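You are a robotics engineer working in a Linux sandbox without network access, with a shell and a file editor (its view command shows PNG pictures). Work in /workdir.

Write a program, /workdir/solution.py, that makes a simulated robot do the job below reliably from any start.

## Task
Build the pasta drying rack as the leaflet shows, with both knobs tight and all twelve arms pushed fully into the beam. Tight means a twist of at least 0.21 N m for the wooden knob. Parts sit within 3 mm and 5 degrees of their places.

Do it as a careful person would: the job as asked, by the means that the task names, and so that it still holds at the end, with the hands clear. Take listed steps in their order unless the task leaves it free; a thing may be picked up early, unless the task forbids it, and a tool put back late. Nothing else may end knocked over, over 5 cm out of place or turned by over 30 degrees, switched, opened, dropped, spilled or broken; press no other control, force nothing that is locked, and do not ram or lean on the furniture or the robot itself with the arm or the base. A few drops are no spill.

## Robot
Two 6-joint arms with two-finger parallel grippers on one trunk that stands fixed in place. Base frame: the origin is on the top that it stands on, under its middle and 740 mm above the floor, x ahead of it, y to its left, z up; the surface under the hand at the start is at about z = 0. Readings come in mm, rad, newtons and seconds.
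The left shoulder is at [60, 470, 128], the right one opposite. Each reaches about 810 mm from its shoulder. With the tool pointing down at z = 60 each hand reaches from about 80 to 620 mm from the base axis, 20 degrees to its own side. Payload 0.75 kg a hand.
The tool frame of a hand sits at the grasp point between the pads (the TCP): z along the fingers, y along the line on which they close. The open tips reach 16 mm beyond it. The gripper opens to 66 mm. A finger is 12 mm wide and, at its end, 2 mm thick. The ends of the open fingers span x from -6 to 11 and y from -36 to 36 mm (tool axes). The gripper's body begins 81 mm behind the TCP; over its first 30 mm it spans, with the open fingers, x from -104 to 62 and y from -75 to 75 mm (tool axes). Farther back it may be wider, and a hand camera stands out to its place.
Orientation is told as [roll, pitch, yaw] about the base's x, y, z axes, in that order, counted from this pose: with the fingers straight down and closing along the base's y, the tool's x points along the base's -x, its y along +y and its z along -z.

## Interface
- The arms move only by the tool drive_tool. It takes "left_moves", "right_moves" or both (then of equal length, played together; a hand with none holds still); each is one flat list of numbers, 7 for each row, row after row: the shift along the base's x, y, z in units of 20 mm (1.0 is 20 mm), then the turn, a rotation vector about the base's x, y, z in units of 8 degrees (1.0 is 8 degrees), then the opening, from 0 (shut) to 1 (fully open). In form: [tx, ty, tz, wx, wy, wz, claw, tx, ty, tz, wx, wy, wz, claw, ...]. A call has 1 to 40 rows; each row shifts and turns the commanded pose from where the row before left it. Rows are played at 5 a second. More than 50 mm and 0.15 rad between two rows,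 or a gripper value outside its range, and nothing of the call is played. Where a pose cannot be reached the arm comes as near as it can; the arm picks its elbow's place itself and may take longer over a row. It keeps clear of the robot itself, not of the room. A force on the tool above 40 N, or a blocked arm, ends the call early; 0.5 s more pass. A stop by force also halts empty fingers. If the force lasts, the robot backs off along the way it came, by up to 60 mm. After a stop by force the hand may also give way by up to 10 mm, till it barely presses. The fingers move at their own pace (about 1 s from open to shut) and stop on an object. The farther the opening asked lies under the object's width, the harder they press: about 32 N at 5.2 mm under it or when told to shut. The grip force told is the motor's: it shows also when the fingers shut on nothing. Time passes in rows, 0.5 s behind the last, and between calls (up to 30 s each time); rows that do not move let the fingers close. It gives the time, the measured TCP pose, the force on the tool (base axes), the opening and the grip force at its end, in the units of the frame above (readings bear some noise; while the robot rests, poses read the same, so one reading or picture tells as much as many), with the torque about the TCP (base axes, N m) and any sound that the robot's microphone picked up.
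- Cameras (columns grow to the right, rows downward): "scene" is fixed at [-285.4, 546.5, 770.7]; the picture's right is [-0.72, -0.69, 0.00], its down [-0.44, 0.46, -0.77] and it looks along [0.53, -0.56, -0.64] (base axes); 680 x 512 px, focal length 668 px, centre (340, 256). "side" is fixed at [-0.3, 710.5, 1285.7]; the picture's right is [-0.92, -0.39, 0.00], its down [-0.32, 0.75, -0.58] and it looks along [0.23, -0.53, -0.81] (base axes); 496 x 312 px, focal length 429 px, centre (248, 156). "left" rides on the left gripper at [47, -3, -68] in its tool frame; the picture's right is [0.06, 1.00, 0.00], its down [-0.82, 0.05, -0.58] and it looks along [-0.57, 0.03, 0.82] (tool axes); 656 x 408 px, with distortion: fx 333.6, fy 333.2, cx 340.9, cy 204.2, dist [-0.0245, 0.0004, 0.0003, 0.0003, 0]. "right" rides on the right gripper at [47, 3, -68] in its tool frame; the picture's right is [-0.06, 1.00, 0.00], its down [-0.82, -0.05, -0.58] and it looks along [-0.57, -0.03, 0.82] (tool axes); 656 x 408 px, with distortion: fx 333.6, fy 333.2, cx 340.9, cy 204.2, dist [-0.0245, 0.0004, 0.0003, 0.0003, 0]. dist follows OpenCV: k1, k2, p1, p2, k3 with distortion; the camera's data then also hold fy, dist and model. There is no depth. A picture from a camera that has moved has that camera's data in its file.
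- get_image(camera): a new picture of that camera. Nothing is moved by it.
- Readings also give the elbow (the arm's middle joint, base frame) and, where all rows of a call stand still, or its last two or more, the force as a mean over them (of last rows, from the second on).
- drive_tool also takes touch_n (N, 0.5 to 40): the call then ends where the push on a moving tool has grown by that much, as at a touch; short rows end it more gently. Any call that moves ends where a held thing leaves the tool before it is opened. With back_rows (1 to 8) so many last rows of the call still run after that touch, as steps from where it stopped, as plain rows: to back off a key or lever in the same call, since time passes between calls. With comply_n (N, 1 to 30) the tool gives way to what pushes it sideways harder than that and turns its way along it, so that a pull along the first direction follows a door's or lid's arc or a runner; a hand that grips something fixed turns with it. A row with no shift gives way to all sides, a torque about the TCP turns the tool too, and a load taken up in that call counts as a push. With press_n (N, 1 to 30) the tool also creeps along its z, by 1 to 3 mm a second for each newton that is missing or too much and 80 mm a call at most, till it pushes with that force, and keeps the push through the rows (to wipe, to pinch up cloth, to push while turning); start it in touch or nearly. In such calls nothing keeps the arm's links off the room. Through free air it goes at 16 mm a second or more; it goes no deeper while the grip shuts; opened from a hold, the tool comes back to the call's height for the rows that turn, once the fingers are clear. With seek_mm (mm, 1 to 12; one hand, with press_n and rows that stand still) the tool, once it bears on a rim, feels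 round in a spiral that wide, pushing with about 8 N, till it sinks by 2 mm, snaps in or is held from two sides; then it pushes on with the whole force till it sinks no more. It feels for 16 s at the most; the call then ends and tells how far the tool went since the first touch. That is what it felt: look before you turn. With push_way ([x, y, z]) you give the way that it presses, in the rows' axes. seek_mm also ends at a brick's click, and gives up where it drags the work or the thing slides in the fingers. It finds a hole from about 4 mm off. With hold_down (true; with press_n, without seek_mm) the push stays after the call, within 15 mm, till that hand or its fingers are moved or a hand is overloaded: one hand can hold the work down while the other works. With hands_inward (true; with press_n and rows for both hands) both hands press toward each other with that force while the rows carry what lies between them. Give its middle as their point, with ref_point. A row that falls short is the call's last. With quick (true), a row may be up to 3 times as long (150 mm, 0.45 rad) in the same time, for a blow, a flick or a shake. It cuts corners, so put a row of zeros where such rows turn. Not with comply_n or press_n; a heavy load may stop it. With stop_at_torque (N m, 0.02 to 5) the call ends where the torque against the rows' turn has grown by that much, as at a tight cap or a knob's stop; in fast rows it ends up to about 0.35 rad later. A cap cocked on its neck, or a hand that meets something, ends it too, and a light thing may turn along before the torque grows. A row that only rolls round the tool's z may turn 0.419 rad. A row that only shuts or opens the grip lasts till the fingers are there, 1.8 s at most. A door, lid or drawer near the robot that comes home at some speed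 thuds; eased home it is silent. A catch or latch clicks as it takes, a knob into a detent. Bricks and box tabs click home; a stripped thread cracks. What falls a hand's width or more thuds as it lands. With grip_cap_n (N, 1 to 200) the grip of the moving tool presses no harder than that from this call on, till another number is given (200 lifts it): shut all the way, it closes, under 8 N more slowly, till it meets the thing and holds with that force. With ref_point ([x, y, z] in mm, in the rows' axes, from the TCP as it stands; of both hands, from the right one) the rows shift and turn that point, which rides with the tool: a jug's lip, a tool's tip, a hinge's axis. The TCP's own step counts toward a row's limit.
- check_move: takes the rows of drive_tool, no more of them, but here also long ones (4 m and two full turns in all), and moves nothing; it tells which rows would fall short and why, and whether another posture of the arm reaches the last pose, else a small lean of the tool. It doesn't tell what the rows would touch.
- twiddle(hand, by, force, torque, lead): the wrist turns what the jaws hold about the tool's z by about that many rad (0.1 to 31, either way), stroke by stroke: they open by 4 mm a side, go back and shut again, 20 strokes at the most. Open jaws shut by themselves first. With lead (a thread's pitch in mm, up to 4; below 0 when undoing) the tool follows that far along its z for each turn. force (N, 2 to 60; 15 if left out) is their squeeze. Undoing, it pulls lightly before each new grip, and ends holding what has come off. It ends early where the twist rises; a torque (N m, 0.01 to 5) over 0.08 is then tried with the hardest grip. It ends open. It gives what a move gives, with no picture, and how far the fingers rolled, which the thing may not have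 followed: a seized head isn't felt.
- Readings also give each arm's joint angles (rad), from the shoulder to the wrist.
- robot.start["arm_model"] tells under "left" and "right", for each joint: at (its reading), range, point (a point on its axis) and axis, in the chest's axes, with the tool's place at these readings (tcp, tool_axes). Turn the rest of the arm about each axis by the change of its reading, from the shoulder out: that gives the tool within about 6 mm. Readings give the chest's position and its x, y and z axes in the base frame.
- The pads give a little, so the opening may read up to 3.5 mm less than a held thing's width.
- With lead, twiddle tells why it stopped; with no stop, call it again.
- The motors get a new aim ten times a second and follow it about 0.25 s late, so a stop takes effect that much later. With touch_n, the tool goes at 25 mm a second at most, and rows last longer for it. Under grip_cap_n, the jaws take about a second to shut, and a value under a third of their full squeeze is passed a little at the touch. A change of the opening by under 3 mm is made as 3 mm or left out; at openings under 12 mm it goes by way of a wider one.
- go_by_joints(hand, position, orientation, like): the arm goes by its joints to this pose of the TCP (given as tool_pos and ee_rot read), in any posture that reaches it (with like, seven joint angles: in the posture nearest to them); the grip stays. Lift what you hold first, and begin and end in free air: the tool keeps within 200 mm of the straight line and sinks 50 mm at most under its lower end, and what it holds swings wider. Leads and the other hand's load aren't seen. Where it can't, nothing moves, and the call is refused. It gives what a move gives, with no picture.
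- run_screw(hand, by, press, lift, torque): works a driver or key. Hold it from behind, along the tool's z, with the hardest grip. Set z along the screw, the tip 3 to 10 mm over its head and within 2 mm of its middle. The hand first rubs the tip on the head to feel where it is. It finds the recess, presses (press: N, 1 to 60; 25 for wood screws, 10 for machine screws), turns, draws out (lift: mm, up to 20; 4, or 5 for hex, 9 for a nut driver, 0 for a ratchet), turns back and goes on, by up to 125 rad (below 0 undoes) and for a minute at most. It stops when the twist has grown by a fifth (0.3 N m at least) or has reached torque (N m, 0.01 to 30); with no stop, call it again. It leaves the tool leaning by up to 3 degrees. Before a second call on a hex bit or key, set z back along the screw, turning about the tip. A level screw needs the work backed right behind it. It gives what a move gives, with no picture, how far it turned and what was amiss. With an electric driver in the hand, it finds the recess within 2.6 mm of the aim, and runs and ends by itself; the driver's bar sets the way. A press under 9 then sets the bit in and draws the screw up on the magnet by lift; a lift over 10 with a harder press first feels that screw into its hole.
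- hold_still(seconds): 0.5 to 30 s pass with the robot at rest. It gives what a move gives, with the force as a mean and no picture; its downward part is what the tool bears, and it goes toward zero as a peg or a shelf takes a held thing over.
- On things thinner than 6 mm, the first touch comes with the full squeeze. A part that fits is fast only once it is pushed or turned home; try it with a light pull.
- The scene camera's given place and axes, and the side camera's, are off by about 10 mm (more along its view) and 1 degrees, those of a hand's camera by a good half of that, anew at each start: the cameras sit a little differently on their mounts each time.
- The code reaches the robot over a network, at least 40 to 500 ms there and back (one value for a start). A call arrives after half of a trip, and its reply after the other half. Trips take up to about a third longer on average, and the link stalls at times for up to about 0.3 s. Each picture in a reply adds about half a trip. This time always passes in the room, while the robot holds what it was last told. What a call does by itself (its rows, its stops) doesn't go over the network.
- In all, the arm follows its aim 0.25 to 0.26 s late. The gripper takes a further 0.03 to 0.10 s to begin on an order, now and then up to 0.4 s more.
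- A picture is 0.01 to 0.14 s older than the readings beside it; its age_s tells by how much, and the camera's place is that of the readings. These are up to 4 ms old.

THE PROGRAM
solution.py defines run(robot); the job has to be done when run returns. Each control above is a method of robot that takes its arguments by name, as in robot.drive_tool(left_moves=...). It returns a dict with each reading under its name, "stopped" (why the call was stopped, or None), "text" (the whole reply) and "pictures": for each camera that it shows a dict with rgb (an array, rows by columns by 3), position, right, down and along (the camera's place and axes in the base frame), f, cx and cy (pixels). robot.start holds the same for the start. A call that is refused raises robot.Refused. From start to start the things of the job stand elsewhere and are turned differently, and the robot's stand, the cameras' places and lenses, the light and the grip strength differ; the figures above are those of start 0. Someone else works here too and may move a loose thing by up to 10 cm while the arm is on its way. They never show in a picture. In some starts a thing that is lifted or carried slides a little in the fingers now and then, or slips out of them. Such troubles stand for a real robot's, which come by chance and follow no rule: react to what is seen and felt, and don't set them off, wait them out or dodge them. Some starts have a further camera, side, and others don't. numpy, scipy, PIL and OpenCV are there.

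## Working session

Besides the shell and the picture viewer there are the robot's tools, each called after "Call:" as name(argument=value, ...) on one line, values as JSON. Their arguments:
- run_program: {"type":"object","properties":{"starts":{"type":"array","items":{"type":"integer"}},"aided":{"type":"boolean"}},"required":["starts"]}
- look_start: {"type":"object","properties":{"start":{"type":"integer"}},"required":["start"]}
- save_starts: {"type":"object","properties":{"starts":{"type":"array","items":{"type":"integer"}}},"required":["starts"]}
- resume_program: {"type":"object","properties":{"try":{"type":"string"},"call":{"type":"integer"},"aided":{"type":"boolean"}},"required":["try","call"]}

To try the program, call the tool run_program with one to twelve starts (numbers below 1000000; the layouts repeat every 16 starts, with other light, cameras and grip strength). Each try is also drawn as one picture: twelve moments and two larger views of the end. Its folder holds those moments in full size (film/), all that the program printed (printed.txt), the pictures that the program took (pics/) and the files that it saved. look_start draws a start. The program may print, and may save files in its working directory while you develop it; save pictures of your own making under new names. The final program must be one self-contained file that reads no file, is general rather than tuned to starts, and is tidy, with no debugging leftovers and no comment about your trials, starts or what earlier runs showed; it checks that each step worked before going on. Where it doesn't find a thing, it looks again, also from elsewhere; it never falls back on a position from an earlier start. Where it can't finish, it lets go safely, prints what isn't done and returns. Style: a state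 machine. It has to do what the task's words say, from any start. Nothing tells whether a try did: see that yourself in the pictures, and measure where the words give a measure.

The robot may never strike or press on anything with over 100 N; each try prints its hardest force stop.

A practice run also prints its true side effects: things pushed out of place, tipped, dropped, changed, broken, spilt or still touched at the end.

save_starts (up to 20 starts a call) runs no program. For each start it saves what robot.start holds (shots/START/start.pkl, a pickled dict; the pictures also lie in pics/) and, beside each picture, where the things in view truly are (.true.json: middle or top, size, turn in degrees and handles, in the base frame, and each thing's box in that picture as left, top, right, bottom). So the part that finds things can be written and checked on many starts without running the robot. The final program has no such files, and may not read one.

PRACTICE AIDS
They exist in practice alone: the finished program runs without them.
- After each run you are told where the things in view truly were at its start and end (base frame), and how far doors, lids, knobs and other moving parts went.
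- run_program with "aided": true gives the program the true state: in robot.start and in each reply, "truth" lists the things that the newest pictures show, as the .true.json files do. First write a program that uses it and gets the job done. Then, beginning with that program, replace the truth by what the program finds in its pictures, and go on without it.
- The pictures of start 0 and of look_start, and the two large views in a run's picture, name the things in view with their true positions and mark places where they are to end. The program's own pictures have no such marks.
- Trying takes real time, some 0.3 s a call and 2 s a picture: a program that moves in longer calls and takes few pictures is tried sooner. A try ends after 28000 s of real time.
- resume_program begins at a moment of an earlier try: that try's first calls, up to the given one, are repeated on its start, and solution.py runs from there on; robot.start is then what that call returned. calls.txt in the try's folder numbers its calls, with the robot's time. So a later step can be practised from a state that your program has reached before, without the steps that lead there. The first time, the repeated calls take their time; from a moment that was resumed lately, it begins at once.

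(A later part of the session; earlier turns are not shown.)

```bash
cd /workdir; cat src/d_arm.py src/e_belief.py src/f_hand.py
```

```text
from c_match import *  # dev
from scipy.optimize import least_squares


# ---------------------------------------------------------------- an arm's kinematics, from its shoulder

AXES = np.array([EZ, EY, EY, EX, EY, EX])
CROSS = np.array([skew(axis) for axis in AXES])
OFFSETS = np.array([(0, 0, 0), (0, 0, 0), (59.55, 0, 300), (300, 0, 0), (0, 0, 0), (0, 0, 0)])
FLANGE = pose(ry(np.pi / 2), (199.7, 0, 0))
LOW = np.array([-2.9, -1.6, 0.62, -2.9, 0.25, -2.9])
HIGH = np.array([2.9, 1.17, 2.95, 2.9, 2.14, 2.9])
GUARDED = np.array([(x, side * y, z, distance) for side in (-1, 1) for x, y, z, distance in
                    ((0, 31, 3, 135), (0, 32, -43, 153), (-2, 30, -85, 172), (-95, 12, -156, 156))])


def links(q):
    """The poses of the six links, for one posture or a stack of them."""
    angle = (np.asarray(q) - [0, 0, np.pi / 2, 0, 0, 0])[..., None, None]
    T = np.zeros(angle.shape[:-2] + (4, 4))
    T[..., :3, :3] = np.eye(3) + np.sin(angle) * CROSS + (1 - np.cos(angle)) * (CROSS @ CROSS)
    T[..., :3, 3], T[..., 3, 3] = OFFSETS, 1
    for j in range(1, 6):
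        T[..., j, :, :] = T[..., j - 1, :, :] @ T[..., j, :, :]
    return T


def fk(q):
    return links(q)[..., 5, :, :] @ FLANGE


def ik(T):
    """The elbow-up posture with the wrist bent forward, for one tool pose or a stack of them."""
    x, y, z = np.moveaxis(T[..., :3, 3] - FLANGE[0, 3] * T[..., :3, 2], -1, 0)
    upper, fore, crank = norm(OFFSETS[2]), norm(OFFSETS[3]), np.arctan2(OFFSETS[2, 0], OFFSETS[2, 2])
    bend = np.arccos(np.clip((x * x + y * y + z * z - upper ** 2 - fore ** 2) / (2 * upper * fore), -1, 1))
    lean = np.arctan2(np.hypot(x, y), z) - np.arctan2(fore * np.sin(bend), upper + fore * np.cos(bend))
    q = np.stack([np.arctan2(y, x), lean - crank, bend + crank] + [0 * x] * 3, -1)
    M = np.swapaxes(links(q)[..., 2, :3, :3], -1, -2) @ T[..., :3, :3] @ FLANGE[:3, :3].T
    q[..., 3] = np.arctan2(M[..., 1, 0], -M[..., 2, 0])
    q[..., 4] = np.arccos(np.clip(M[..., 0, 0], -1, 1))
    q[..., 5] = np.arctan2(M[..., 0, 1], M[..., 0, 2])
    return q


def stand_off(q):
    """The robot keeps some points of the tool at a distance from the arm's stand. By how many mm they are farther."""
    T = fk(q)
    points = GUARDED[:, :3] @ np.swapaxes(T[..., :3, :3], -1, -2) + T[..., None, :3, 3]
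    points[..., 2] = np.maximum(points[..., 2] + 90, 0)
    return (norm(points, axis=-1) - GUARDED[:, 3]).min(-1)


def leeway(q):
    """About how far a joint can turn before the posture is one that the arm cannot take."""
    return np.minimum(np.minimum(q - LOW, HIGH - q).min(-1), stand_off(q) / 250)


def jacobian(q):
    """How the tool moves, in its own axes, with each joint."""
    L = links(q)
    tool = L[5] @ FLANGE
    axes = np.einsum('jab,jb->ja', L[:, :3, :3], AXES)
    return np.concatenate([np.cross(axes, tool[:3, 3] - L[:, :3, 3]) @ tool[:3, :3], axes @ tool[:3, :3]], 1).T


def within_limits(q):
    """The posture within the joints' ranges that has the tool in the same place, if need be at a lean."""
    low, high = LOW - 0.04, HIGH + 0.03
    if (low < q).all() and (q < high).all():
        return q
    return least_squares(lambda near: between(fk(near), fk(q)) * [1, 1, 1, 40, 40, 40], np.clip(q, LOW, HIGH), bounds=(low, high)).x
from d_arm import *  # dev
from types import SimpleNamespace


# ---------------------------------------------------------------- what is known of where things are

class Node:
    """An estimated pose, given in the axes of its parent (or of the base frame)."""

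    def __init__(self, T, parent=None):
        self.T, self.parent, self.index = T, parent, None

    def motion(self):
        return np.eye(6)

    def nudge(self, xi):
        self.T = self.T @ step(xi)

    @property
    def world(self):
        return self.T if self.parent is None else self.parent.world @ self.T

    @property
    def place(self):
        return self.world[:3, 3]


class Linkage(Node):
    """An arm from shoulder to tool. What is estimated is how far its joint readings are off."""

    def __init__(self, parent):
        super().__init__(np.eye(4), parent)
        self.q, self.offsets = np.zeros(6), np.zeros(6)

    def read(self, q):
        self.q, self.T = q, fk(q + self.offsets)

    def motion(self):
        return jacobian(self.q + self.offsets)

    def nudge(self, xi):
        self.offsets = self.offsets + xi
        self.read(self.q)


class Belief:
    """One Kalman filter over a tree of poses: arms, cameras and parts."""

    def __init__(self):
        self.nodes, self.P = [], np.zeros((0, 0))

    def add(self, node, covariance):
        node.index = slice(len(self.P), len(self.P) + 6)
        self.nodes.append(node)
        self.P = np.pad(self.P, (0, 6))
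        self.loosen(node, covariance)
        return node

    def loosen(self, node, covariance):
        self.P[node.index, node.index] += covariance

    def fade(self, node, keep, covariance):
        """Forgets part of what is known of a node, towards the given covariance."""
        self.P[node.index] *= keep
        self.P[:, node.index] *= keep
        self.loosen(node, (1 - keep ** 2) * covariance)

    def reset(self, node, T, covariance, parent=None):
        node.T, node.parent = T, parent
        self.fade(node, 0.0, covariance)

    def locate(self, node):
        """A node's pose in the base frame, and how it moves with the state."""
        if node is None:
            return np.eye(4), np.zeros((6, len(self.P)))
        T, J = self.locate(node.parent)
        J = adjoint(inv(node.T)) @ J
        J[:, node.index] += node.motion()
        return T @ node.T, J

    def relative(self, origin, node):
        (A, JA), (B, JB) = self.locate(origin), self.locate(node)
        T = inv(A) @ B
        return T, JB - adjoint(inv(T)) @ JA

    def predict(self, origin, node):
        T, J = self.relative(origin, node)
        return T, J @ self.P @ J.T

    def innovation(self, origin, node, fit, noise):
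        T, J = self.relative(origin, node)
        axes, rows = np.linalg.qr(fit.rows)
        H = rows @ J
        return H, axes.T @ fit.values - rows @ between(fit.T, T), np.eye(len(H)) + rows @ noise @ rows.T + H @ self.P @ H.T

    def surprise(self, origin, node, fit, noise):
        """The squared Mahalanobis distance of a measurement from what is expected."""
        _, miss, S = self.innovation(origin, node, fit, noise)
        return float(miss @ np.linalg.solve(S, miss))

    def measure(self, origin, node, fit, noise):
        H, miss, S = self.innovation(origin, node, fit, noise)
        gain = np.linalg.solve(S, H @ self.P).T
        change = gain @ miss
        self.P -= gain @ S @ gain.T
        self.P = (self.P + self.P.T) / 2 + np.diag((0.03 * change) ** 2)   # room for the error of linearising
        for each in self.nodes:
            each.nudge(change[each.index])

    def tether(self, node, T, covariance):
        """Takes in that a node cannot stray far from the pose T."""
        self.measure(node.parent, node, SimpleNamespace(T=T, rows=1000 * np.eye(6), values=np.zeros(6)), covariance)


def turned(covariance, R):
    """A pose covariance given in outer axes, in those of a thing whose orientation is R."""
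    A = adjoint(pose(R.T))
    return A @ covariance @ A.T
from e_belief import *  # dev


# ---------------------------------------------------------------- the hands

OPEN = 66.0                                                   # the widest gap between the fingers
LEVERS = np.array([520, 520, 430, 200, 220, 120])              # mm that the hand sweeps per radian of each joint
STIFFNESS = np.array([43, 265, 227, 10, 37, 10.4]) * 1000     # N mm per radian
SLACK = spread(0.7, 0.2)                                       # what the model of an arm leaves unexplained


class Trouble(Exception):
    """A step did not go as it should."""


def travel(a, b):
    return norm((a - b) * LEVERS, axis=-1)


def sag(q):
    """How far each joint's aim has to lead it to bear the arm's weight."""
    L = links(q)
    axes, origins = np.einsum('...jab,jb->...ja', L[..., :3, :3], AXES), L[..., :3, 3]
    gripper = origins[..., 5:, :] + 90 * L[..., 5:, :3, 0]
    moments = np.cross(axes, gripper - origins)[..., 2]
    moments[..., 1] += 0.8 * np.cross(axes[..., 1, :], origins[..., 2, :])[..., 2]
    return moments * [0, 0.5, 0.5, 1.2, 0.6, 0] * DEG / 300


def play(q):
    """How far friction lets each joint trail its aim. The shoulder's grows with its load."""
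    return np.array([0.17, 0.33, 0.38, 0.15, 0.18, 0.22]) * DEG + np.abs(sag(q)) * [0, 0.5, 0, 0, 0, 0]


ARM_BALLS = {1: [(0, 0, z, 32) for z in range(120, 271, 50)] + [(30, 0, 300, 50), (0, 30, 300, 26), (0, -30, 300, 26)],
             2: [(0, 0, 0, 62)] + [(x, 0, 0, 55) for x in range(60, 301, 60)],
             4: [(45, 0, 0, 46)]}
BODY_BALLS = [(0, -35, -98, 33), (0, 0, -110, 40), (0, 35, -98, 33), (53, 0, -76, 16), (32, 0, -88, 14),
              (-50, 0, -122, 24), (-82, 0, -110, 35)]
FINGER_BALLS = [(1, 1.5, 13, 3), (6, 1.5, 13, 3), (0, 3.5, 6, 4.5), (7, 3.5, 6, 4.5), (-2, 5.5, -3, 6), (7, 5.5, -3, 6),
                (-4, 9, -15, 8.5), (7, 9, -15, 8.5), (-7, 13, -30, 12), (6, 13, -30, 12), (0, 18, -55, 23), (0, 22, -85, 25)]


class Hand:
    """One arm with its gripper and camera: its readings, its estimated pose and the rows that move it."""

    def __init__(self, name, belief, start):
        self.name, self.belief = name, belief
        self.side = 1 if name == 'left' else -1
        self.stand = belief.add(Node(shift(60, 470 * self.side, 128)), spread((5, 5, 3), 0.4))
        self.linkage = belief.add(Linkage(self.stand), np.diag(np.square(np.array([1.2, 0.6, 0.6, 2.5, 1.8, 2.2]) * DEG)))
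        self.tool = belief.add(Node(np.eye(4), self.linkage), SLACK)
        self.read(start)
        mount = inv(self.tool.world) @ View(start['pictures'][name]).given
        self.camera = belief.add(Node(mount, self.tool), spread((3.5, 3.5, 6), 0.45))
        self.opening, self.width = OPEN, 0.0   # the gap asked for, and the width of what is gripped
        self.load, self.origin = None, None    # the part that rides with the tool, and where it lay
        self.forget_aim()
        self.samples += 8

    @property
    def q(self):
        return self.linkage.q

    @property
    def home(self):
        """The posture in which the arm is out of the other's way."""
        return np.array([0.25 if self.side > 0 else 0.1, -0.45, 1.75, 0, 1.6, 0])

    def read(self, reply):
        def reading(key):
            return np.array(reply[f'{self.name}_{key}'], float)

        q = reading('joint angles')[[0, 1, 3, 4, 5, 6]] * [-self.side, 1, 1, -self.side, 1, -self.side]
        told = pose(Rotation.from_euler('xyz', reading('ee_rot')).as_matrix() @ ry(np.pi),
                    reading('tool_pos') - (60, 470 * self.side, 128))
        weights = np.array([1, 1, 1, 200, 200, 200]) / 300
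        J = weights[:, None] * jacobian(q)
        q = q + np.linalg.solve(J.T @ J + np.eye(6), J.T @ (weights * between(fk(q), told)))
        moved = travel(q, self.q)
        if moved > 1.2:
            keep = 0.85 * np.exp(-moved / 500)
            self.tool.T = step(keep * between(np.eye(4), self.tool.T))
            self.belief.fade(self.tool, keep, SLACK)
        else:
            self.belief.fade(self.tool, 0.98, SLACK)
        self.linkage.read(q)
        self.gap, self.force, self.torque = float(reading('finger_gap')), reading('ft_force'), reading('torque')

    def posture(self, T):
        """The joint readings at which the tool truly is at T (one pose or a stack)."""
        return ik(inv(self.stand.T) @ T @ inv(self.tool.T)) - self.linkage.offsets

    def pose_at(self, q):
        return self.stand.T @ fk(q + self.linkage.offsets) @ self.tool.T

    def line(self, A, B):
        """Postures along the straight way between two tool poses."""
        xi = between(A, B)
        count = int(max(norm(xi[:3]) / 10, norm(xi[3:]) / 0.05)) + 2
        return self.posture(np.array([A @ step(t * xi) for t in np.linspace(0, 1, count)]))

    def balls(self, q, gap, extra=()):
        """Centres, for each of a stack of postures, and radii of balls that fill arm, gripper and fingers."""
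        L = self.stand.T @ links(q + self.linkage.offsets)
        fingers = [(x, s * (gap / 2 + y), z, r) for x, y, z, r in FINGER_BALLS for s in (-1, 1)]
        groups = [(L[:, j], np.array(balls, float)) for j, balls in ARM_BALLS.items()]
        groups.append((L[:, 5] @ FLANGE @ self.tool.T, np.array(BODY_BALLS + fingers + list(extra))))
        centres = [balls[:, :3] @ np.swapaxes(T[:, :3, :3], 1, 2) + T[:, None, :3, 3] for T, balls in groups]
        return np.concatenate(centres, 1), np.concatenate([balls[:, 3] for _, balls in groups])

    def forget_aim(self):
        """The robot has set its aim to about where the arm stands."""
        self.aim, self.course = self.q + sag(self.q), self.q.copy()
        self.way, self.push, self.samples = np.zeros(6), np.zeros(6), np.full(6, 0.3)

    def learn_aim(self, before):
        """Where the joints come to rest after a move through free air tells what the robot's aim truly is."""
        telling = (np.abs(self.q - before) * LEVERS > 4) & (np.abs(self.way) == 1)
        self.samples = np.minimum(self.samples + telling, 25)
        self.aim = self.aim - telling * (self.aim - self.q - sag(self.q) - self.way * play(self.q)) / self.samples

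    def leads(self, q, force, point=(0, 0, 0)):
        """How far each joint's aim has to lead it for a point of the tool to exert the force."""
        pull = self.pose_at(q)[:3, :3].T @ force
        return jacobian(q + self.linkage.offsets).T @ np.concatenate([pull, np.cross(point, pull)]) / STIFFNESS

    @property
    def twist(self):
        """The torque (N m) exerted about the fingers' axis: the mean of what the wrist's lag and its motor tell."""
        lag = (self.aim - self.q - play(self.q))[5]
        return (lag * STIFFNESS[5] / 1000 - self.torque @ self.tool.world[:3, 2]) / 2

    def aims(self, path, force=None, point=(0, 0, 0)):
        """The aims that lead the arm through these postures, ahead of its sag and friction.

        In free air they start from where the arm truly is. With a force, to be exerted at a point of the tool by
        the end, they carry on the course of the aims before, from which a touch may have kept the arm."""
        corners = [self.q if force is None and not self.push.any() else self.course, *map(within_limits, path)]
        fine = np.concatenate([np.linspace(a, b, int(travel(a, b) / 5) + 2 + 6 // len(path))[1:]
                               for a, b in zip(corners, corners[1:])])
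        bias = self.aim - corners[0] - sag(corners[0]) - self.way * play(corners[0]) - self.push
        push = np.zeros(6) if force is None else self.leads(fine[-1], force, point)
        aims, last = [self.aim], corners[0]
        for q, trail, lead in zip(fine, play(fine), sag(fine) + np.linspace(self.push, push, len(fine) + 1)[1:]):
            self.way = np.clip(self.way + (q - last) * LEVERS / 0.8, -1, 1)
            bias = bias * np.exp(-travel(q, last) / 300)
            aims.append(q + lead + self.way * trail + bias)
            last = q
        self.aim, self.course, self.push = aims[-1], fine[-1], push
        return np.array(aims)

    def easing(self, force=(0, 0, 0)):
        """The aims that take all push but this force off the arm where it stands."""
        self.course, self.way, self.push = self.q.copy(), np.zeros(6), self.leads(self.q, force)
        aims = np.linspace(self.aim, self.q + sag(self.q) + self.push, 8)
        self.aim = aims[-1]
        return aims

    def rows(self, aims, speed, least=0):
        """Rows for drive_tool that go through these aims, `least` of them or more."""
        T = fk(aims)
        turns = np.arccos(np.clip((np.einsum('nij,nij->n', T[1:, :3, :3], T[:-1, :3, :3]) - 1) / 2, -1, 1))
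        effort = np.max([norm(np.diff(T[:, :3, 3], axis=0), axis=1) / 46, turns / 0.138,
                         np.abs(np.diff(aims, axis=0)).max(1) / 0.22], 0)
        done = np.concatenate([[0], np.cumsum(effort + 1e-9)])
        count = max(int(done[-1] / speed) + 1, least - 2)
        single = count == 1 and done[-1] < 0.3 and not least
        paces = np.array([1] if single else [0.5] + [1] * (count - 1) + [0.5, 0.15])
        marks = np.concatenate([[0], np.cumsum(paces)]) * done[-1] / paces.sum()
        T = fk(np.array([np.interp(marks, done, aim) for aim in aims.T]).T)
        return [self.row(B[:3, 3] - A[:3, 3], rvec(B[:3, :3] @ A[:3, :3].T)) for A, B in zip(T, T[1:])]

    def row(self, move=(0, 0, 0), turn=(0, 0, 0)):
        return [float(v) for v in (*np.divide(move, 20), *np.divide(turn, 8 * DEG), self.opening / OPEN)]
```

```bash
cd /workdir; cat src/g_room.py
```

```text
from f_hand import *  # dev
from scipy.sparse.csgraph import dijkstra


# ---------------------------------------------------------------- the room, and ways through it

COUNTS = {'base': 1, 'beam': 1, 'post': 2, 'foot': 2, 'arm': 12, 'knob': 2}
MARGIN = 20.0   # mm to keep from everything on a free move
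SURE = 4.0      # outline points that suffice to tell a post's stud from its tenon


class Part(Node):
    """A thing on the table. Once it is in the rack, `seat` tells where. `fit` is how it showed last.

    `sense` sums up how much the pictures speak for its lying this way round."""

    def __init__(self, kind, T, parent):
        super().__init__(T, parent)
        self.kind, self.seat, self.fit, self.sense = kind, None, None, SURE

    @property
    def shape(self):
        return SHAPES[self.kind]

    def balls(self, T):
        balls = self.shape.balls()
        return np.column_stack([apply(T, balls[:, :3]), balls[:, 3]])


class Solids:
    """Rounded boxes and balls to keep clear of."""

    def __init__(self, shapes=()):
        self.items, self.balls = [], np.zeros((0, 4))
        self.shapes(shapes)

    def arm(self, hand, postures=()):
        centres, radii = hand.balls(np.array([hand.q, *postures]), hand.gap)
        self.balls = np.column_stack([centres.reshape(-1, 3), np.tile(radii, len(centres))])
        return self

    def box(self, low, high, T=np.eye(4), radius=0.0):
        self.items.append((inv(T @ shift(*np.add(low, high) / 2)), np.subtract(high, low) / 2, radius))

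    def rod(self, a, b, radius):
        axis = unit(np.subtract(b, a))
        across = unit(np.cross(axis, [0.6, 0.5, 0.62]))
        self.box((0, 0, 0), (norm(np.subtract(b, a)), 0, 0), pose(np.array([axis, across, np.cross(axis, across)]).T, a), radius)

    def shapes(self, placed):
        for shape, T in placed:
            for low, high in shape.boxes:
                self.box(low, high, T)
            for a, b, radius in shape.rods:
                inset = min(radius, norm(b - a) / 2 - 1) * unit(b - a)
                self.rod(*apply(T, [a + inset, b - inset]), 1.1 * radius)
        return self

    def distance(self, centres, radii):
        """The least distance of the balls from the solids, for each set of centres."""
        least = np.full(centres.shape[:-1], 500.0)
        for back, half, radius in self.items:
            out = np.abs(centres @ back[:3, :3].T + back[:3, 3]) - half
            least = np.minimum(least, np.sqrt((np.maximum(out, 0) ** 2).sum(-1)) + np.minimum(out.max(-1), 0) - radius)
        if len(self.balls):
            others, sizes = self.balls[:, :3], self.balls[:, 3]
            squares = (centres ** 2).sum(-1)[..., None] + (others ** 2).sum(-1) - 2 * centres @ others.T
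            least = np.minimum(least, (np.sqrt(np.maximum(squares, 0)) - sizes).min(-1))
        return (least - radii).min(-1)


class Room:
    """Everything that has been found, and what that leaves free for the arms."""

    def __init__(self, start):
        self.belief = Belief()
        self.hands = [Hand(name, self.belief, start) for name in ('left', 'right')]
        self.cameras = {hand.name: hand.camera for hand in self.hands}
        self.cameras['scene'] = self.belief.add(Node(View(start['pictures']['scene']).given), spread((8, 8, 16), 0.9))
        self.parts, self.leaflet, self.trays = [], None, []
        self.hints, self.glimpses = [], []   # kinds and points: to look at yet, and where a part showed in part
        self.shunned, self.last_seen = [], {}   # tool poses at which a grasp has failed; where a lost part was
        self.back_wall, self.right_wall, self.left_bound = 800.0, -760.0, 345.0

    def other(self, hand):
        return self.hands[hand is self.hands[0]]

    def all(self, kind):
        return [part for part in self.parts if part.kind == kind]

    def missing(self, kind):
        return COUNTS[kind] - len(self.all(kind))

    def forget(self, part):
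        """The part is no longer where it was, and is to be looked for round there."""
        self.parts.remove(part)
        self.last_seen[part.kind] = [part.world] * (part.parent is None)
        self.hints += [(part.kind, part.place * [[1, 1, 0]] + off * EY) for off in (90, -90, 0)]
        self.hints.append((part.kind, part.balls(part.world)[[0, -1], :3] * [1, 1, 0]))

    def glimpse(self, kind, ends):
        if sum(norm((ends - before).mean(0)) < 40 for _, before in self.glimpses) < 3:
            self.glimpses.append((kind, ends))
            self.hints.append((kind, ends))

    def find_trays(self):
        """Arms that lie side by side are in a tray, which holds six of them across two combs."""
        rest = self.all('arm')
        while rest:
            T = rest[0].world
            places = apply(inv(T), [arm.place for arm in rest])
            row = (np.abs(places[:, 0]) < 12) & (np.abs(places[:, 1]) < 220)
            if row.sum() > 1:
                self.trays.append((T, places[row, 1].max() - 220, places[row, 1].min() + 220))
            rest = [arm for arm, taken in zip(rest, row) if not taken]

    @property
    def base(self):
        return self.all('base')[0]

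    def fixtures(self):
        """Walls, the robot's own stands, the leaflet and the neighbouring work place."""
        solids = Solids()
        solids.box((self.back_wall, -2000, -100), (2000, 2000, 2000))
        solids.box((-2000, -2000, -100), (2000, self.right_wall, 2000))
        for x, y, z in ((200, self.left_bound, 40), (200, 500, 150), (470, 440, 270)):
            solids.box((x, y, -100), (2000, 2000, z))
        solids.rod((0, 0, 0), (0, 0, 50), 52)
        solids.rod((0, 0, 50), (-180, 0, 585), 32)
        for hand in self.hands:
            x, y, _ = hand.stand.place
            solids.rod((x, y, 0), (x, y, 70), 100)
            solids.box((x - 200, y - 85, -20), (x + 85, y + 85, 0), radius=22)
        if self.leaflet is not None:
            solids.box((0, -212, 0), (6, 212, 302), self.leaflet.world @ pose(ry(30 * DEG)))
            solids.box((0, -212, 0), (190, 212, 4), self.leaflet.world)
        return solids

    def obstacles(self, skip=(), table=True, fixtures=True):
        solids = self.fixtures() if fixtures else Solids()
        if table:
            solids.box((-2000, -2000, -500), (2000, 2000, 0))
        for T, low, high in self.trays:
            for x0, x1, top in ((-44, -36, 1), (-36, 36, -14), (36, 44, 1)):
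                solids.box((x0, low, -19), (x1, high, top), T)
        return solids.shapes((part.shape, part.world) for part in self.parts if part not in skip)

    def route(self, hand, goal):
        """Postures that lead freely to the goal, if any: the shortest way over a random road map, checked as needed."""
        solids = self.obstacles([hand.load]).arm(self.other(hand))
        extra = () if hand.load is None else hand.load.balls(hand.load.T)
        gap, ends = max(hand.gap, hand.opening), np.array([hand.q, goal])
        at_ends = solids.distance(*hand.balls(ends, gap, extra))

        def free(q):
            needed = np.minimum((at_ends - 2 + 0.12 * travel(q[:, None], ends)).min(1), MARGIN)
            return (solids.distance(*hand.balls(q, gap, extra)) >= needed) & (stand_off(q) > min(*stand_off(ends), 12) - 2)

        def passable(a, b):
            q = np.linspace(a, b, int(travel(a, b) / 14) + 2)
            return free(q[::5]).all() and free(q).all()

        if passable(*ends):
            return [goal]
        rng = np.random.default_rng(0)
        retreats = hand.posture(np.array([shift(z=up) @ T @ shift(z=-back) for T in hand.pose_at(ends)
                                          for up in (0, 40, 90, 160, 240) for back in (0, 50, 110) if up or back]))
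        for count, scatter in ((10, 0.25), (100, 0.25), (250, 0.6)):
            drawn = ends[0] + rng.uniform(-0.1, 1.1, (count, 1)) * (ends[1] - ends[0]) + rng.normal(0, scatter, (count, 6))
            drawn[:, 1] -= rng.uniform(0, 0.6, count)
            stops = np.clip(np.concatenate([retreats, [hand.home], (ends + hand.home) / 2, drawn]), LOW, HIGH)
            stops = np.concatenate([ends, stops[free(stops)]])
            lengths, checked = travel(stops[:, None], stops) + 30, set()
            for _ in range(400):
                total, before = dijkstra(lengths, indices=1, return_predecessors=True)
                if not np.isfinite(total[0]):
                    break
                way = [0]
                while way[-1] != 1:
                    way.append(before[way[-1]])
                for a, b in zip(way, way[1:]):
                    if (a, b) not in checked and not passable(stops[a], stops[b]):
                        lengths[a, b] = lengths[b, a] = np.inf
                        break
                    checked.add((a, b))
                else:
                    return list(stops[way[1:]])
        return []
```

```bash
cd /workdir; cat src/h_sight.py
```

```text
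from g_room import *  # dev


# ---------------------------------------------------------------- finding and following parts in pictures

SIZES = {'base': (270, 70, 30), 'beam': (270, 40, 26), 'post': (215, 30, 30), 'foot': (160, 30, 30),
         'arm': (150, 10, 24), 'knob': (25, 25, 22)}
DARK_KINDS = ('foot', 'beam')
RESTS = {'base': [shift(z=15)],
         'beam': [shift(z=13), pose(rx(np.pi / 2), (0, 0, 20))],
         'post': [shift(8, 0, 15), pose(rz(np.pi), (-8, 0, 15))],
         'foot': [pose(rx(k * np.pi / 2), (0, 0, 15)) for k in range(4)],
         'arm': [shift(z=19), shift(z=5)],
         'knob': [shift(z=11), *(pose(rz(k * np.pi / 8) @ ry(np.pi / 2), 14 * EZ) for k in range(16)), pose(rx(np.pi), 17 * EZ)]}
FINGER_MASK = np.array([(8.7, 0, 15.9), (8.7, 1.8, 15.9), (18, 22.5, -30.4), (18, 70, -30.4), (-23.5, 70, -44.4),
                        (-23.5, 6.1, -44.4), (-1.5, 0, 15.9)])
FIT_NOISE = spread(0.15, 0.08)
CELL = 2.5     # mm, of the maps that show the table from above
VAGUE = 12.0   # mm of doubt about a part's place, from which on other things may be mistaken for it


def flat(T, mm, degrees):
    """The covariance, in its own axes, of a thing at T that may have slid and turned on the table."""
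    return turned(spread((mm, mm, 0.01), (0.001, 0.001, degrees)), T[:3, :3])


def propped(T):
    """The covariance, in its own axes, of a long thing at T that may lie on or against something."""
    lift, tip = np.r_[7 * T[2, :3], 0, 0, 0], np.r_[0, 0, 0, 5 * DEG * np.cross(T[2, :3], EX)]
    return np.outer(lift, lift) + np.outer(tip, tip)


def lies(kind, T, tumbled):
    """The poses in which a part may lie at a place T of the table, and the freedom that it has in each."""
    if not tumbled:
        return [(T @ rest, 0.0) for rest in RESTS[kind][:2 if kind == 'post' else 1]]
    if kind in ('knob', 'base'):
        return [(T @ rest, 0.0) for rest in RESTS[kind]]
    rolls = (0,) if kind == 'arm' else (0, -28, 28)
    props = [np.eye(4)] + [pose(ry(pitch * DEG) @ rx(roll * DEG), 20 * EZ) for pitch in (0, -12, 12) for roll in rolls]
    poses = [T @ shift(*rest[:3, 3]) @ prop @ pose(rest[:3, :3]) for rest in RESTS[kind] for prop in props]
    return [(each, propped(each) + spread(0, (7, 0, 0))) for each in poses]


class Sight(View):
    """A picture together with what is known of the room."""

    def __init__(self, room, name, picture):
        super().__init__(picture)
        self.room, self.belief, self.camera = room, room.belief, room.cameras[name]
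        self.name = name  # dev
        self.tones = None
        mask = np.zeros((self.h, self.w), np.uint8)
        back = inv(self.camera.world)
        balls = [(np.linspace((0, 0, 20), (-180, 0, 585), 30), np.r_[50, 45, 40, np.full(27, 30)])]
        for hand in room.hands:
            if hand.camera is self.camera:
                for side in (-1, 1):
                    corners = apply(inv(self.camera.T), (FINGER_MASK + (0, hand.gap / 2, 0)) * (1, side, 1))
                    cv2.fillPoly(mask, [np.round(self.project(corners)).astype(np.int32)], 1)
            else:
                (centres,), radii = hand.balls(hand.q[None], hand.gap)
                balls.append((centres, radii))
        for centres, radii in balls:
            for centre, radius in zip(apply(back, centres), radii):
                if centre[2] > radius:
                    across = unit(np.cross(centre, EX))
                    rim = [centre + 1.05 * radius * rmat(a * unit(centre)) @ across for a in np.arange(10) * np.pi / 5]
                    cv2.fillConvexPoly(mask, np.round(self.project(np.array(rim))).astype(np.int32), 1)
        self.hidden = cv2.dilate(mask, np.ones((7, 7))) > 0

    # -- following what is known

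    def screens(self, shape, T, part=None):
        """The other parts that may hide some of a shape at T."""
        camera = self.camera.world
        points = apply(T, outline_points(shape, inv(T)[:3, 3], self.f, 10.0)[0])
        backs = [(other.shape, inv(other.world) @ camera) for other in self.room.parts if other is not part]
        return [(other, back) for other, back in backs if blocked(other, back[:3, 3], apply(back, points), -6).any()]

    def share(self, shape, T, part=None):
        """How many points of the shape's outline show, and what share of all that is."""
        eye = inv(T)[:3, 3]
        whole = np.count_nonzero(~blocked(shape, eye, outline_points(shape, eye, self.f)[0]))
        count = Outline(self, shape, T).count and Outline(self, shape, T, self.screens(shape, T, part)).count
        return count, count / max(whole, 1)

    def follow(self, part, doubt=None):
        """Takes in where a known part shows. True if it is there, False if not, None if the picture can't tell.

        `doubt` is a node and a covariance: how that node may have moved since it was last seen."""
        T, J = self.belief.relative(self.camera, part)
        count, share = self.share(part.shape, T, part)
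        if count < 12 or (count < 24 and share < 0.5):
            return None
        covariance, screens = J @ self.belief.P @ J.T + 4 * FIT_NOISE, self.screens(part.shape, T, part)
        noise = self.noise(part.kind, T)
        fit = match(self, part.shape, T, covariance, screens)
        shown = fit.proven(0.5)
        if np.trace(covariance[:3, :3]) > VAGUE ** 2:
            shown = share > 0.25 and fit.proven(0.85, 0.5) and self.filled(part.kind, fit.T) > 0.6
        steady = shown and self.belief.surprise(self.camera, part, fit, noise) < 30
        wider = None  # dev
        if doubt is not None and (share > 0.25 or doubt[0].parent is not None):
            node, moved = doubt
            wider = match(self, part.shape, T, covariance + J[:, node.index] @ moved @ J[:, node.index].T, screens)
            if wider.proven(0.6) and (not steady or (wider.score > fit.score + 0.03
                                                     and self.belief.surprise(self.camera, part, wider, noise) > 25)):
                self.belief.loosen(node, moved)
                fit, steady = wider, True
        note('follow', self, part, fit, T, steady, fit is not None and doubt is not None and fit is wider)  # dev
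        if not steady:
            return False if share > 0.3 and not shown else None
        self.belief.measure(self.camera, part, fit, noise)
        part.fit = fit
        if part.seat is None:
            part.sense += self.sense(part.kind, fit.T, screens)
            note('  sense', part.sense) if part.kind == 'post' else None  # dev
        return bool(part.sense > 0)

    def sense(self, kind, T, screens=()):
        """How much better the picture bears out the ends of a post at T than those of one that lies the other way."""
        if kind != 'post':
            return SURE
        outlines = [Outline(self, SHAPES[kind], T @ pose(rz(turn)), screens) for turn in (0, np.pi)]
        this, other = ((self.bears_out(each) - 0.6) @ (np.abs(each.points[:, 0]) > 104) if each.count else 0 for each in outlines)
        return this - other

    def noise(self, kind, T):
        """The errors that all edges of a fitted shape share."""
        ray = T[:3, :3].T @ T[:3, 3]
        blur = 0.3 * norm(ray) / self.f
        covariance, scale = FIT_NOISE + spread(blur, 0), (0.2 + blur) / SIZES.get(kind, [40])[0]
        if kind == 'leaflet':
            covariance = spread(3, 2)
        if kind in ('post', 'foot', 'beam') and min(np.abs(np.abs(ray[1:]) - 15)) < 0.4 * blur * norm(ray):
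            covariance[3, 3] += (blur / 3) ** 2   # the edges of a side that shows as a sliver can't be told apart
        covariance[:3, :3] += np.outer(ray, ray) * scale ** 2
        return covariance

    def follow_all(self, parts):
        """Follows the parts, those that show best first."""
        back = inv(self.camera.world)
        ranked = sorted(parts, key=lambda part: -Outline(self, part.shape, back @ part.world).count)
        return {part: self.follow(part) for part in ranked}

    def follow_fingers(self, hand):
        """Takes in where the fingers show to their own camera."""
        hidden, self.hidden = self.hidden, np.zeros_like(self.hidden)
        T, covariance = self.belief.predict(hand.camera, hand.tool)
        fit = match(self, finger_shape(hand.gap), T, covariance + FIT_NOISE)
        self.hidden, self.maps = hidden, {}
        note('fingers', self, hand, fit, T)  # dev
        if fit.support > 0.7:
            self.belief.measure(hand.camera, hand.tool, fit, spread(0.3, 0.2))

    # -- finding what is not known

    def from_above(self, image, x, y, z):
        """The image's values at points of the room, and whether each of them shows."""
        points = apply(inv(self.camera.world), np.stack(np.broadcast_arrays(x, y, z), -1))
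        pixels = self.project(points).astype(np.float32)
        shown = self.shows(pixels.reshape(-1, 2), 1).reshape(pixels.shape[:-1]) & (points[..., 2] > 30)
        return cv2.remap(image, pixels, None, cv2.INTER_LINEAR), shown

    def tone(self):
        """Each pixel's lightness, warmth and yellowness, compared with the table's."""
        if self.tones is None:
            colours = cv2.GaussianBlur(self.smooth, (0, 0), 0.8) + 1
            samples, shown = self.from_above(colours, *np.mgrid[0:620:6, -600:330:6], 0)
            samples = samples[shown] if shown.sum() > 50 else colours[~self.hidden]
            redness = samples[:, 0] / samples[:, 1]
            relative = colours / np.median(samples[redness > 0.88 * np.percentile(redness, 70)], 0)
            light = relative.mean(2)
            self.tones = np.log(light), relative @ [1, 0, -1] / (light + 0.15), relative @ [-0.62, 1, -0.38] / (light + 0.15)
        return self.tones

    def likeness(self, kind):
        """How much each pixel looks like the wood of this kind of part, from 0 to 1."""
        light, warmth, yellow = self.tone()
        if kind in DARK_KINDS:
            image = np.clip(-yellow / 0.045, -0.3, 1.2)
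        else:
            image = (np.clip(yellow / 0.025, -0.5, 1.2) + np.clip(light / 0.45, -0.2, 1)) / 2
        coolest = -0.05 - 0.5 * np.clip(light, 0, 0.5) if kind == 'arm' else -0.3   # a tray in the shade is nearly as warm
        return np.where((warmth > coolest) & (np.abs(yellow) < 0.2), image, 0).astype(np.float32)

    def silhouette(self, shape, T):
        mask = np.zeros((self.h, self.w), np.uint8)
        points = apply(T, outline_points(shape, inv(T)[:3, 3], self.f)[0])
        points = points[points[:, 2] > 30]
        if len(points) > 2:
            cv2.fillConvexPoly(mask, cv2.convexHull(np.round(self.project(points)).astype(np.int32)), 1)
        return mask

    def unexplained(self, kind, parts):
        """The likeness of all but these parts and the leaflet."""
        image, back = self.likeness(kind), inv(self.camera.world)
        for part in parts + [self.room.leaflet] * (self.room.leaflet is not None):
            image[cv2.dilate(self.silhouette(part.shape, back @ part.world), np.ones((3, 3))) > 0] = 0
        return image

    def filled(self, kind, T, image=None):
        """The share of a part at T that has the colour it should."""
        image = self.likeness(kind) if image is None else image
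        pixels = self.project(apply(T, SHAPES[kind].balls()[:, :3]))
        u, v = np.round(pixels[self.shows(pixels)]).astype(int).T
        return float((cv2.blur(image, (3, 3))[v, u] > 0.25).mean()) if len(u) else 0.0

    def runs_on(self, kind, T, image):
        """Whether the colour of an arm at T goes on past one of its ends: then it truly lies nearer."""
        pixels = self.project(apply(T, np.outer([-80, -66, 80, 66], EX)))
        values = cv2.remap(cv2.blur(image, (3, 3)), pixels[None].astype(np.float32), None, cv2.INTER_LINEAR)[0]
        return kind == 'arm' and any(values[::2] > np.maximum(0.7 * values[1::2], 0.25))

    def stands_out(self, kind, T, image):
        """Whether a part at T is as light and warm as its wood, and little round it has its colour too."""
        light, warmth, _ = self.tone()
        inside, warm = self.silhouette(SHAPES[kind], T), warmth > (-0.2 if kind in DARK_KINDS else -0.04)
        ring = (cv2.dilate(inside, np.ones((11, 11))) > cv2.dilate(inside, np.ones((7, 7)))) & ~self.hidden
        inside = (inside > 0) & ~self.hidden
        spill = (cv2.blur(image * warm, (3, 3))[ring] > 0.55 * np.median(image[inside])).mean()
        lighter = np.median(light[inside]) - np.median(light[ring])
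        self.stats = 'warm %.2f spill %.2f lighter %.2f' % (warm[inside].mean(), spill, lighter)  # dev
        return warm[inside].mean() > 0.5 and spill < (0.1 if kind == 'knob' else 0.25) and (kind in DARK_KINDS or lighter > 0)

    def find_walls(self):
        """The table ends where its redness does, a little short of the walls."""
        redness = cv2.blur(np.log((self.smooth[..., 0] + 4) / (self.smooth[..., 1] + 4)), (3, 3))
        table, beyond = (np.median(values[shown]) for low, high in ((100, 500), (820, 950))
                         for values, shown in [self.from_above(redness, *np.mgrid[low:high:6, -600:600:6], 0)])
        votes = (redness > (table + beyond) / 2) - np.float32(0.25)
        if self.room.leaflet is not None:
            votes[self.silhouette(SHAPES['leaflet'], inv(self.camera.world) @ self.room.leaflet.world) > 0] = 0
        for wall, (x, y) in (('back_wall', np.mgrid[560:950:2, -600:600:4]), ('right_wall', np.mgrid[-500:-880:-2, 100:640:4][::-1])):
            end = np.argmax(np.cumsum(np.multiply(*self.from_above(votes, x, y, 0)).sum(1)))
            setattr(self.room, wall, float((x + 8 if wall == 'back_wall' else y - 8)[end, 0]))

    def find_leaflet(self):
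        """The white sheet that leans behind the kit."""
        light, warmth, _ = self.tone()
        white = ((light > 0.3) & (warmth < -0.28)).astype(np.float32)
        x, y = (v.reshape(-1, 1) for v in np.mgrid[350:750:8, -500:250:8])
        across, up = (v.ravel() for v in np.meshgrid([-235, -195, -100, 0, 100, 195, 235], [-0.1, 0.04, 0.3, 0.6, 0.95, 1.1]))
        inside = (np.abs(across) < 210) & (up > 0) & (up < 1)
        values, shown = self.from_above(white, x + 148.5 * up, y + across, 257 * up + 0 * x)
        votes = ((values - 0.5) * shown) @ np.where(inside, 1.0, -1.0)
        best = np.argmax(votes)
        T = shift(x[best, 0], y[best, 0])
        fit = self.try_pose('leaflet', T, flat(T, 12, 3))
        if fit.support > 0.55:
            self.room.leaflet = self.enter('leaflet', fit, T)

    def candidates(self, kind, image, most):
        """Poses on the table at which a patch of the part's size and tone shows."""
        room, (length, width, height) = self.room, SIZES[kind]
        x, y = np.mgrid[-40:room.back_wall + 20:CELL, room.right_wall - 30:room.left_bound + 60:CELL]
        values, shown = self.from_above(image, x, y, height - 6)
        values, middle = values * shown, np.array([x.mean(), y.mean()])
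        size = int(np.hypot(*values.shape))
        inner = [int(v / CELL / 2) * 2 + 1 for v in (width, length)]
        outer = [v + 8 for v in inner]
        found = []
        for angle in np.arange(-np.pi / 2, np.pi / 2, np.pi if kind == 'knob' else 5 * DEG):
            R = rz(angle)[:2, :2]
            warp = np.column_stack([R[::-1, ::-1], ((np.array(values.shape) - 1) / 2 - R @ [size / 2, size / 2])[::-1]])
            chart = cv2.warpAffine(values, warp, (size, size), flags=cv2.INTER_LINEAR | cv2.WARP_INVERSE_MAP)
            score = (cv2.blur(chart, inner) - cv2.blur(chart, outer)) / (1 - np.prod(inner) / np.prod(outer))
            body, aside = cv2.blur(chart, inner), inner[0] + 2
            score = np.minimum(score, 1.5 * (body - np.maximum(np.roll(body, aside, 1), np.roll(body, -aside, 1))))
            for i, j in zip(*np.nonzero((score > 0.25) & (score == cv2.dilate(score, np.ones((9, 9)))))):
                found.append((score[i, j], pose(rz(angle), (*(middle + R @ [i - size / 2, j - size / 2] * CELL), 0))))
        kept = []
        for _, T in sorted(found, key=lambda each: -each[0]):
            if len(kept) < most and all((np.abs(between(K, T)[:2]) > (0.6 * length, width + 8)).any() for K in kept):
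                kept.append(T)
        return kept

    def try_pose(self, kind, T, freedom):
        """Fits a part that shows near where it would if it rested at T."""
        camera, doubt = self.belief.predict(None, self.camera)
        seen = inv(camera) @ T
        tilt = np.sqrt(np.trace(doubt[3:, 3:]) / 3)
        ray = seen[:3, :3].T @ seen[:3, 3]
        covariance = freedom + spread(0.2, tilt / DEG)
        covariance[:3, :3] += np.outer(ray, ray) * tilt ** 2
        return match(self, SHAPES[kind], seen, covariance, self.screens(SHAPES[kind], seen))

    def enter(self, kind, fit, rest, freedom=0.0):
        """Makes a newly found part known. But for the given freedom, it lies as high and as level as the pose `rest`."""
        covariance = flat(rest, 60, 0.1 if kind == 'knob' and abs(rest[2, 2]) > 0.5 else 20) + spread(0.15, 0.05) + freedom
        part = self.belief.add(Part(kind, rest, None), covariance)
        self.belief.measure(self.camera, part, fit, self.noise(kind, fit.T))
        return part

    def discover(self, kinds, tumbled=False):
        """Looks for the parts of these kinds that are not known yet. What has tumbled may lie on other parts."""
        room = self.room
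        for kind in filter(room.missing, kinds):
            image = self.unexplained(kind, [part for part in room.parts
                                            if not tumbled or (part.kind in DARK_KINDS) == (kind in DARK_KINDS)])
            guesses = [lies(kind, T, tumbled) for T in self.candidates(kind, image, room.missing(kind) + 3)]
            upright = [[(T, 0.0)] for T in room.last_seen.get(kind, ()) if abs(T[2, 0]) > 0.9]
            for choices in guesses + upright:
                fit, *lie = self.best_lie(kind, choices, 5, 2.5, image)
                note('candidate', self, kind, fit, lie[0], image)  # dev
                if self.convincing(kind, fit, image) and self.stands_out(kind, fit.T, image):
                    self.admit(kind, fit, *lie)
            if tumbled and kind == 'post' and room.missing(kind) and not room.missing('base'):
                self.discover_on_base(kind)

    def discover_on_base(self, kind):
        """Looks for a part that has fallen on the rack's base, from which only its edges tell it."""
        image = self.unexplained(kind, self.room.all(kind))
        rests = [self.room.base.world @ pose(rz(turn * DEG), (x, 0, 30)) for x in (-60, 0, 60) for turn in range(0, 360, 20)]
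        fit, *lie = self.best_lie(kind, [(rest, 0.3 * propped(rest)) for rest in rests], 25, 8, image)
        note('candidate', self, kind, fit, lie[0], image)  # dev
        if self.convincing(kind, fit, image):
            self.admit(kind, fit, *lie)

    def best_lie(self, kind, choices, mm, degrees, image):
        """The best fit of a part near any of these poses, each with its freedom; and that pose and freedom."""
        def merit(fit):
            return (fit.score + 0.1 * np.sign(self.sense(kind, fit.T)) - self.runs_on(kind, fit.T, image)
                    - (self.filled(kind, fit.T, image) < 0.3))

        return max(((self.try_pose(kind, rest, flat(rest, mm, degrees) + freedom), rest, freedom) for rest, freedom in choices),
                   key=lambda each: merit(each[0]))

    def convincing(self, kind, fit, image):
        """Whether a fit has the edges and the colour of a part, where nothing else is."""
        centres = apply(self.camera.world @ fit.T, SHAPES[kind].balls()[:, :3])
        self.stats = ''  # dev
        return (fit.support > 0.8 and self.filled(kind, fit.T) > 0.8 and self.filled(kind, fit.T, image) > 0.55
                and Solids((part.shape, part.world) for part in self.room.parts).distance(centres, 0.0) > 0)

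    def admit(self, kind, fit, rest, freedom):
        """Makes a part known if it shows beyond doubt. Else its place is to be looked at once more."""
        share = self.share(SHAPES[kind], fit.T)[1]
        enough = 0.65 if len(fit.ends) == 2 and fit.proven(0.9, 0.7) else 0.85
        whole = share > enough and fit.proven(0.75, 0.25) and (kind == 'knob' or len(fit.ends) == 2)
        note('  sense found', self.sense(kind, fit.T), whole) if kind == 'post' else None  # dev
        if whole and self.room.missing(kind) and self.sense(kind, fit.T) >= SURE:
            self.room.parts.append(self.enter(kind, fit, rest, freedom))
            note('ADMIT', self.name, kind, self.room.parts[-1].index.start // 6, 'p%.2f' % fit.proof, np.array(fit.ends))  # dev
        elif share > 0.4:
            self.room.glimpse(kind, apply(self.camera.world @ fit.T, np.outer([-0.5, 0.5], SIZES[kind][0] * EX)))
```

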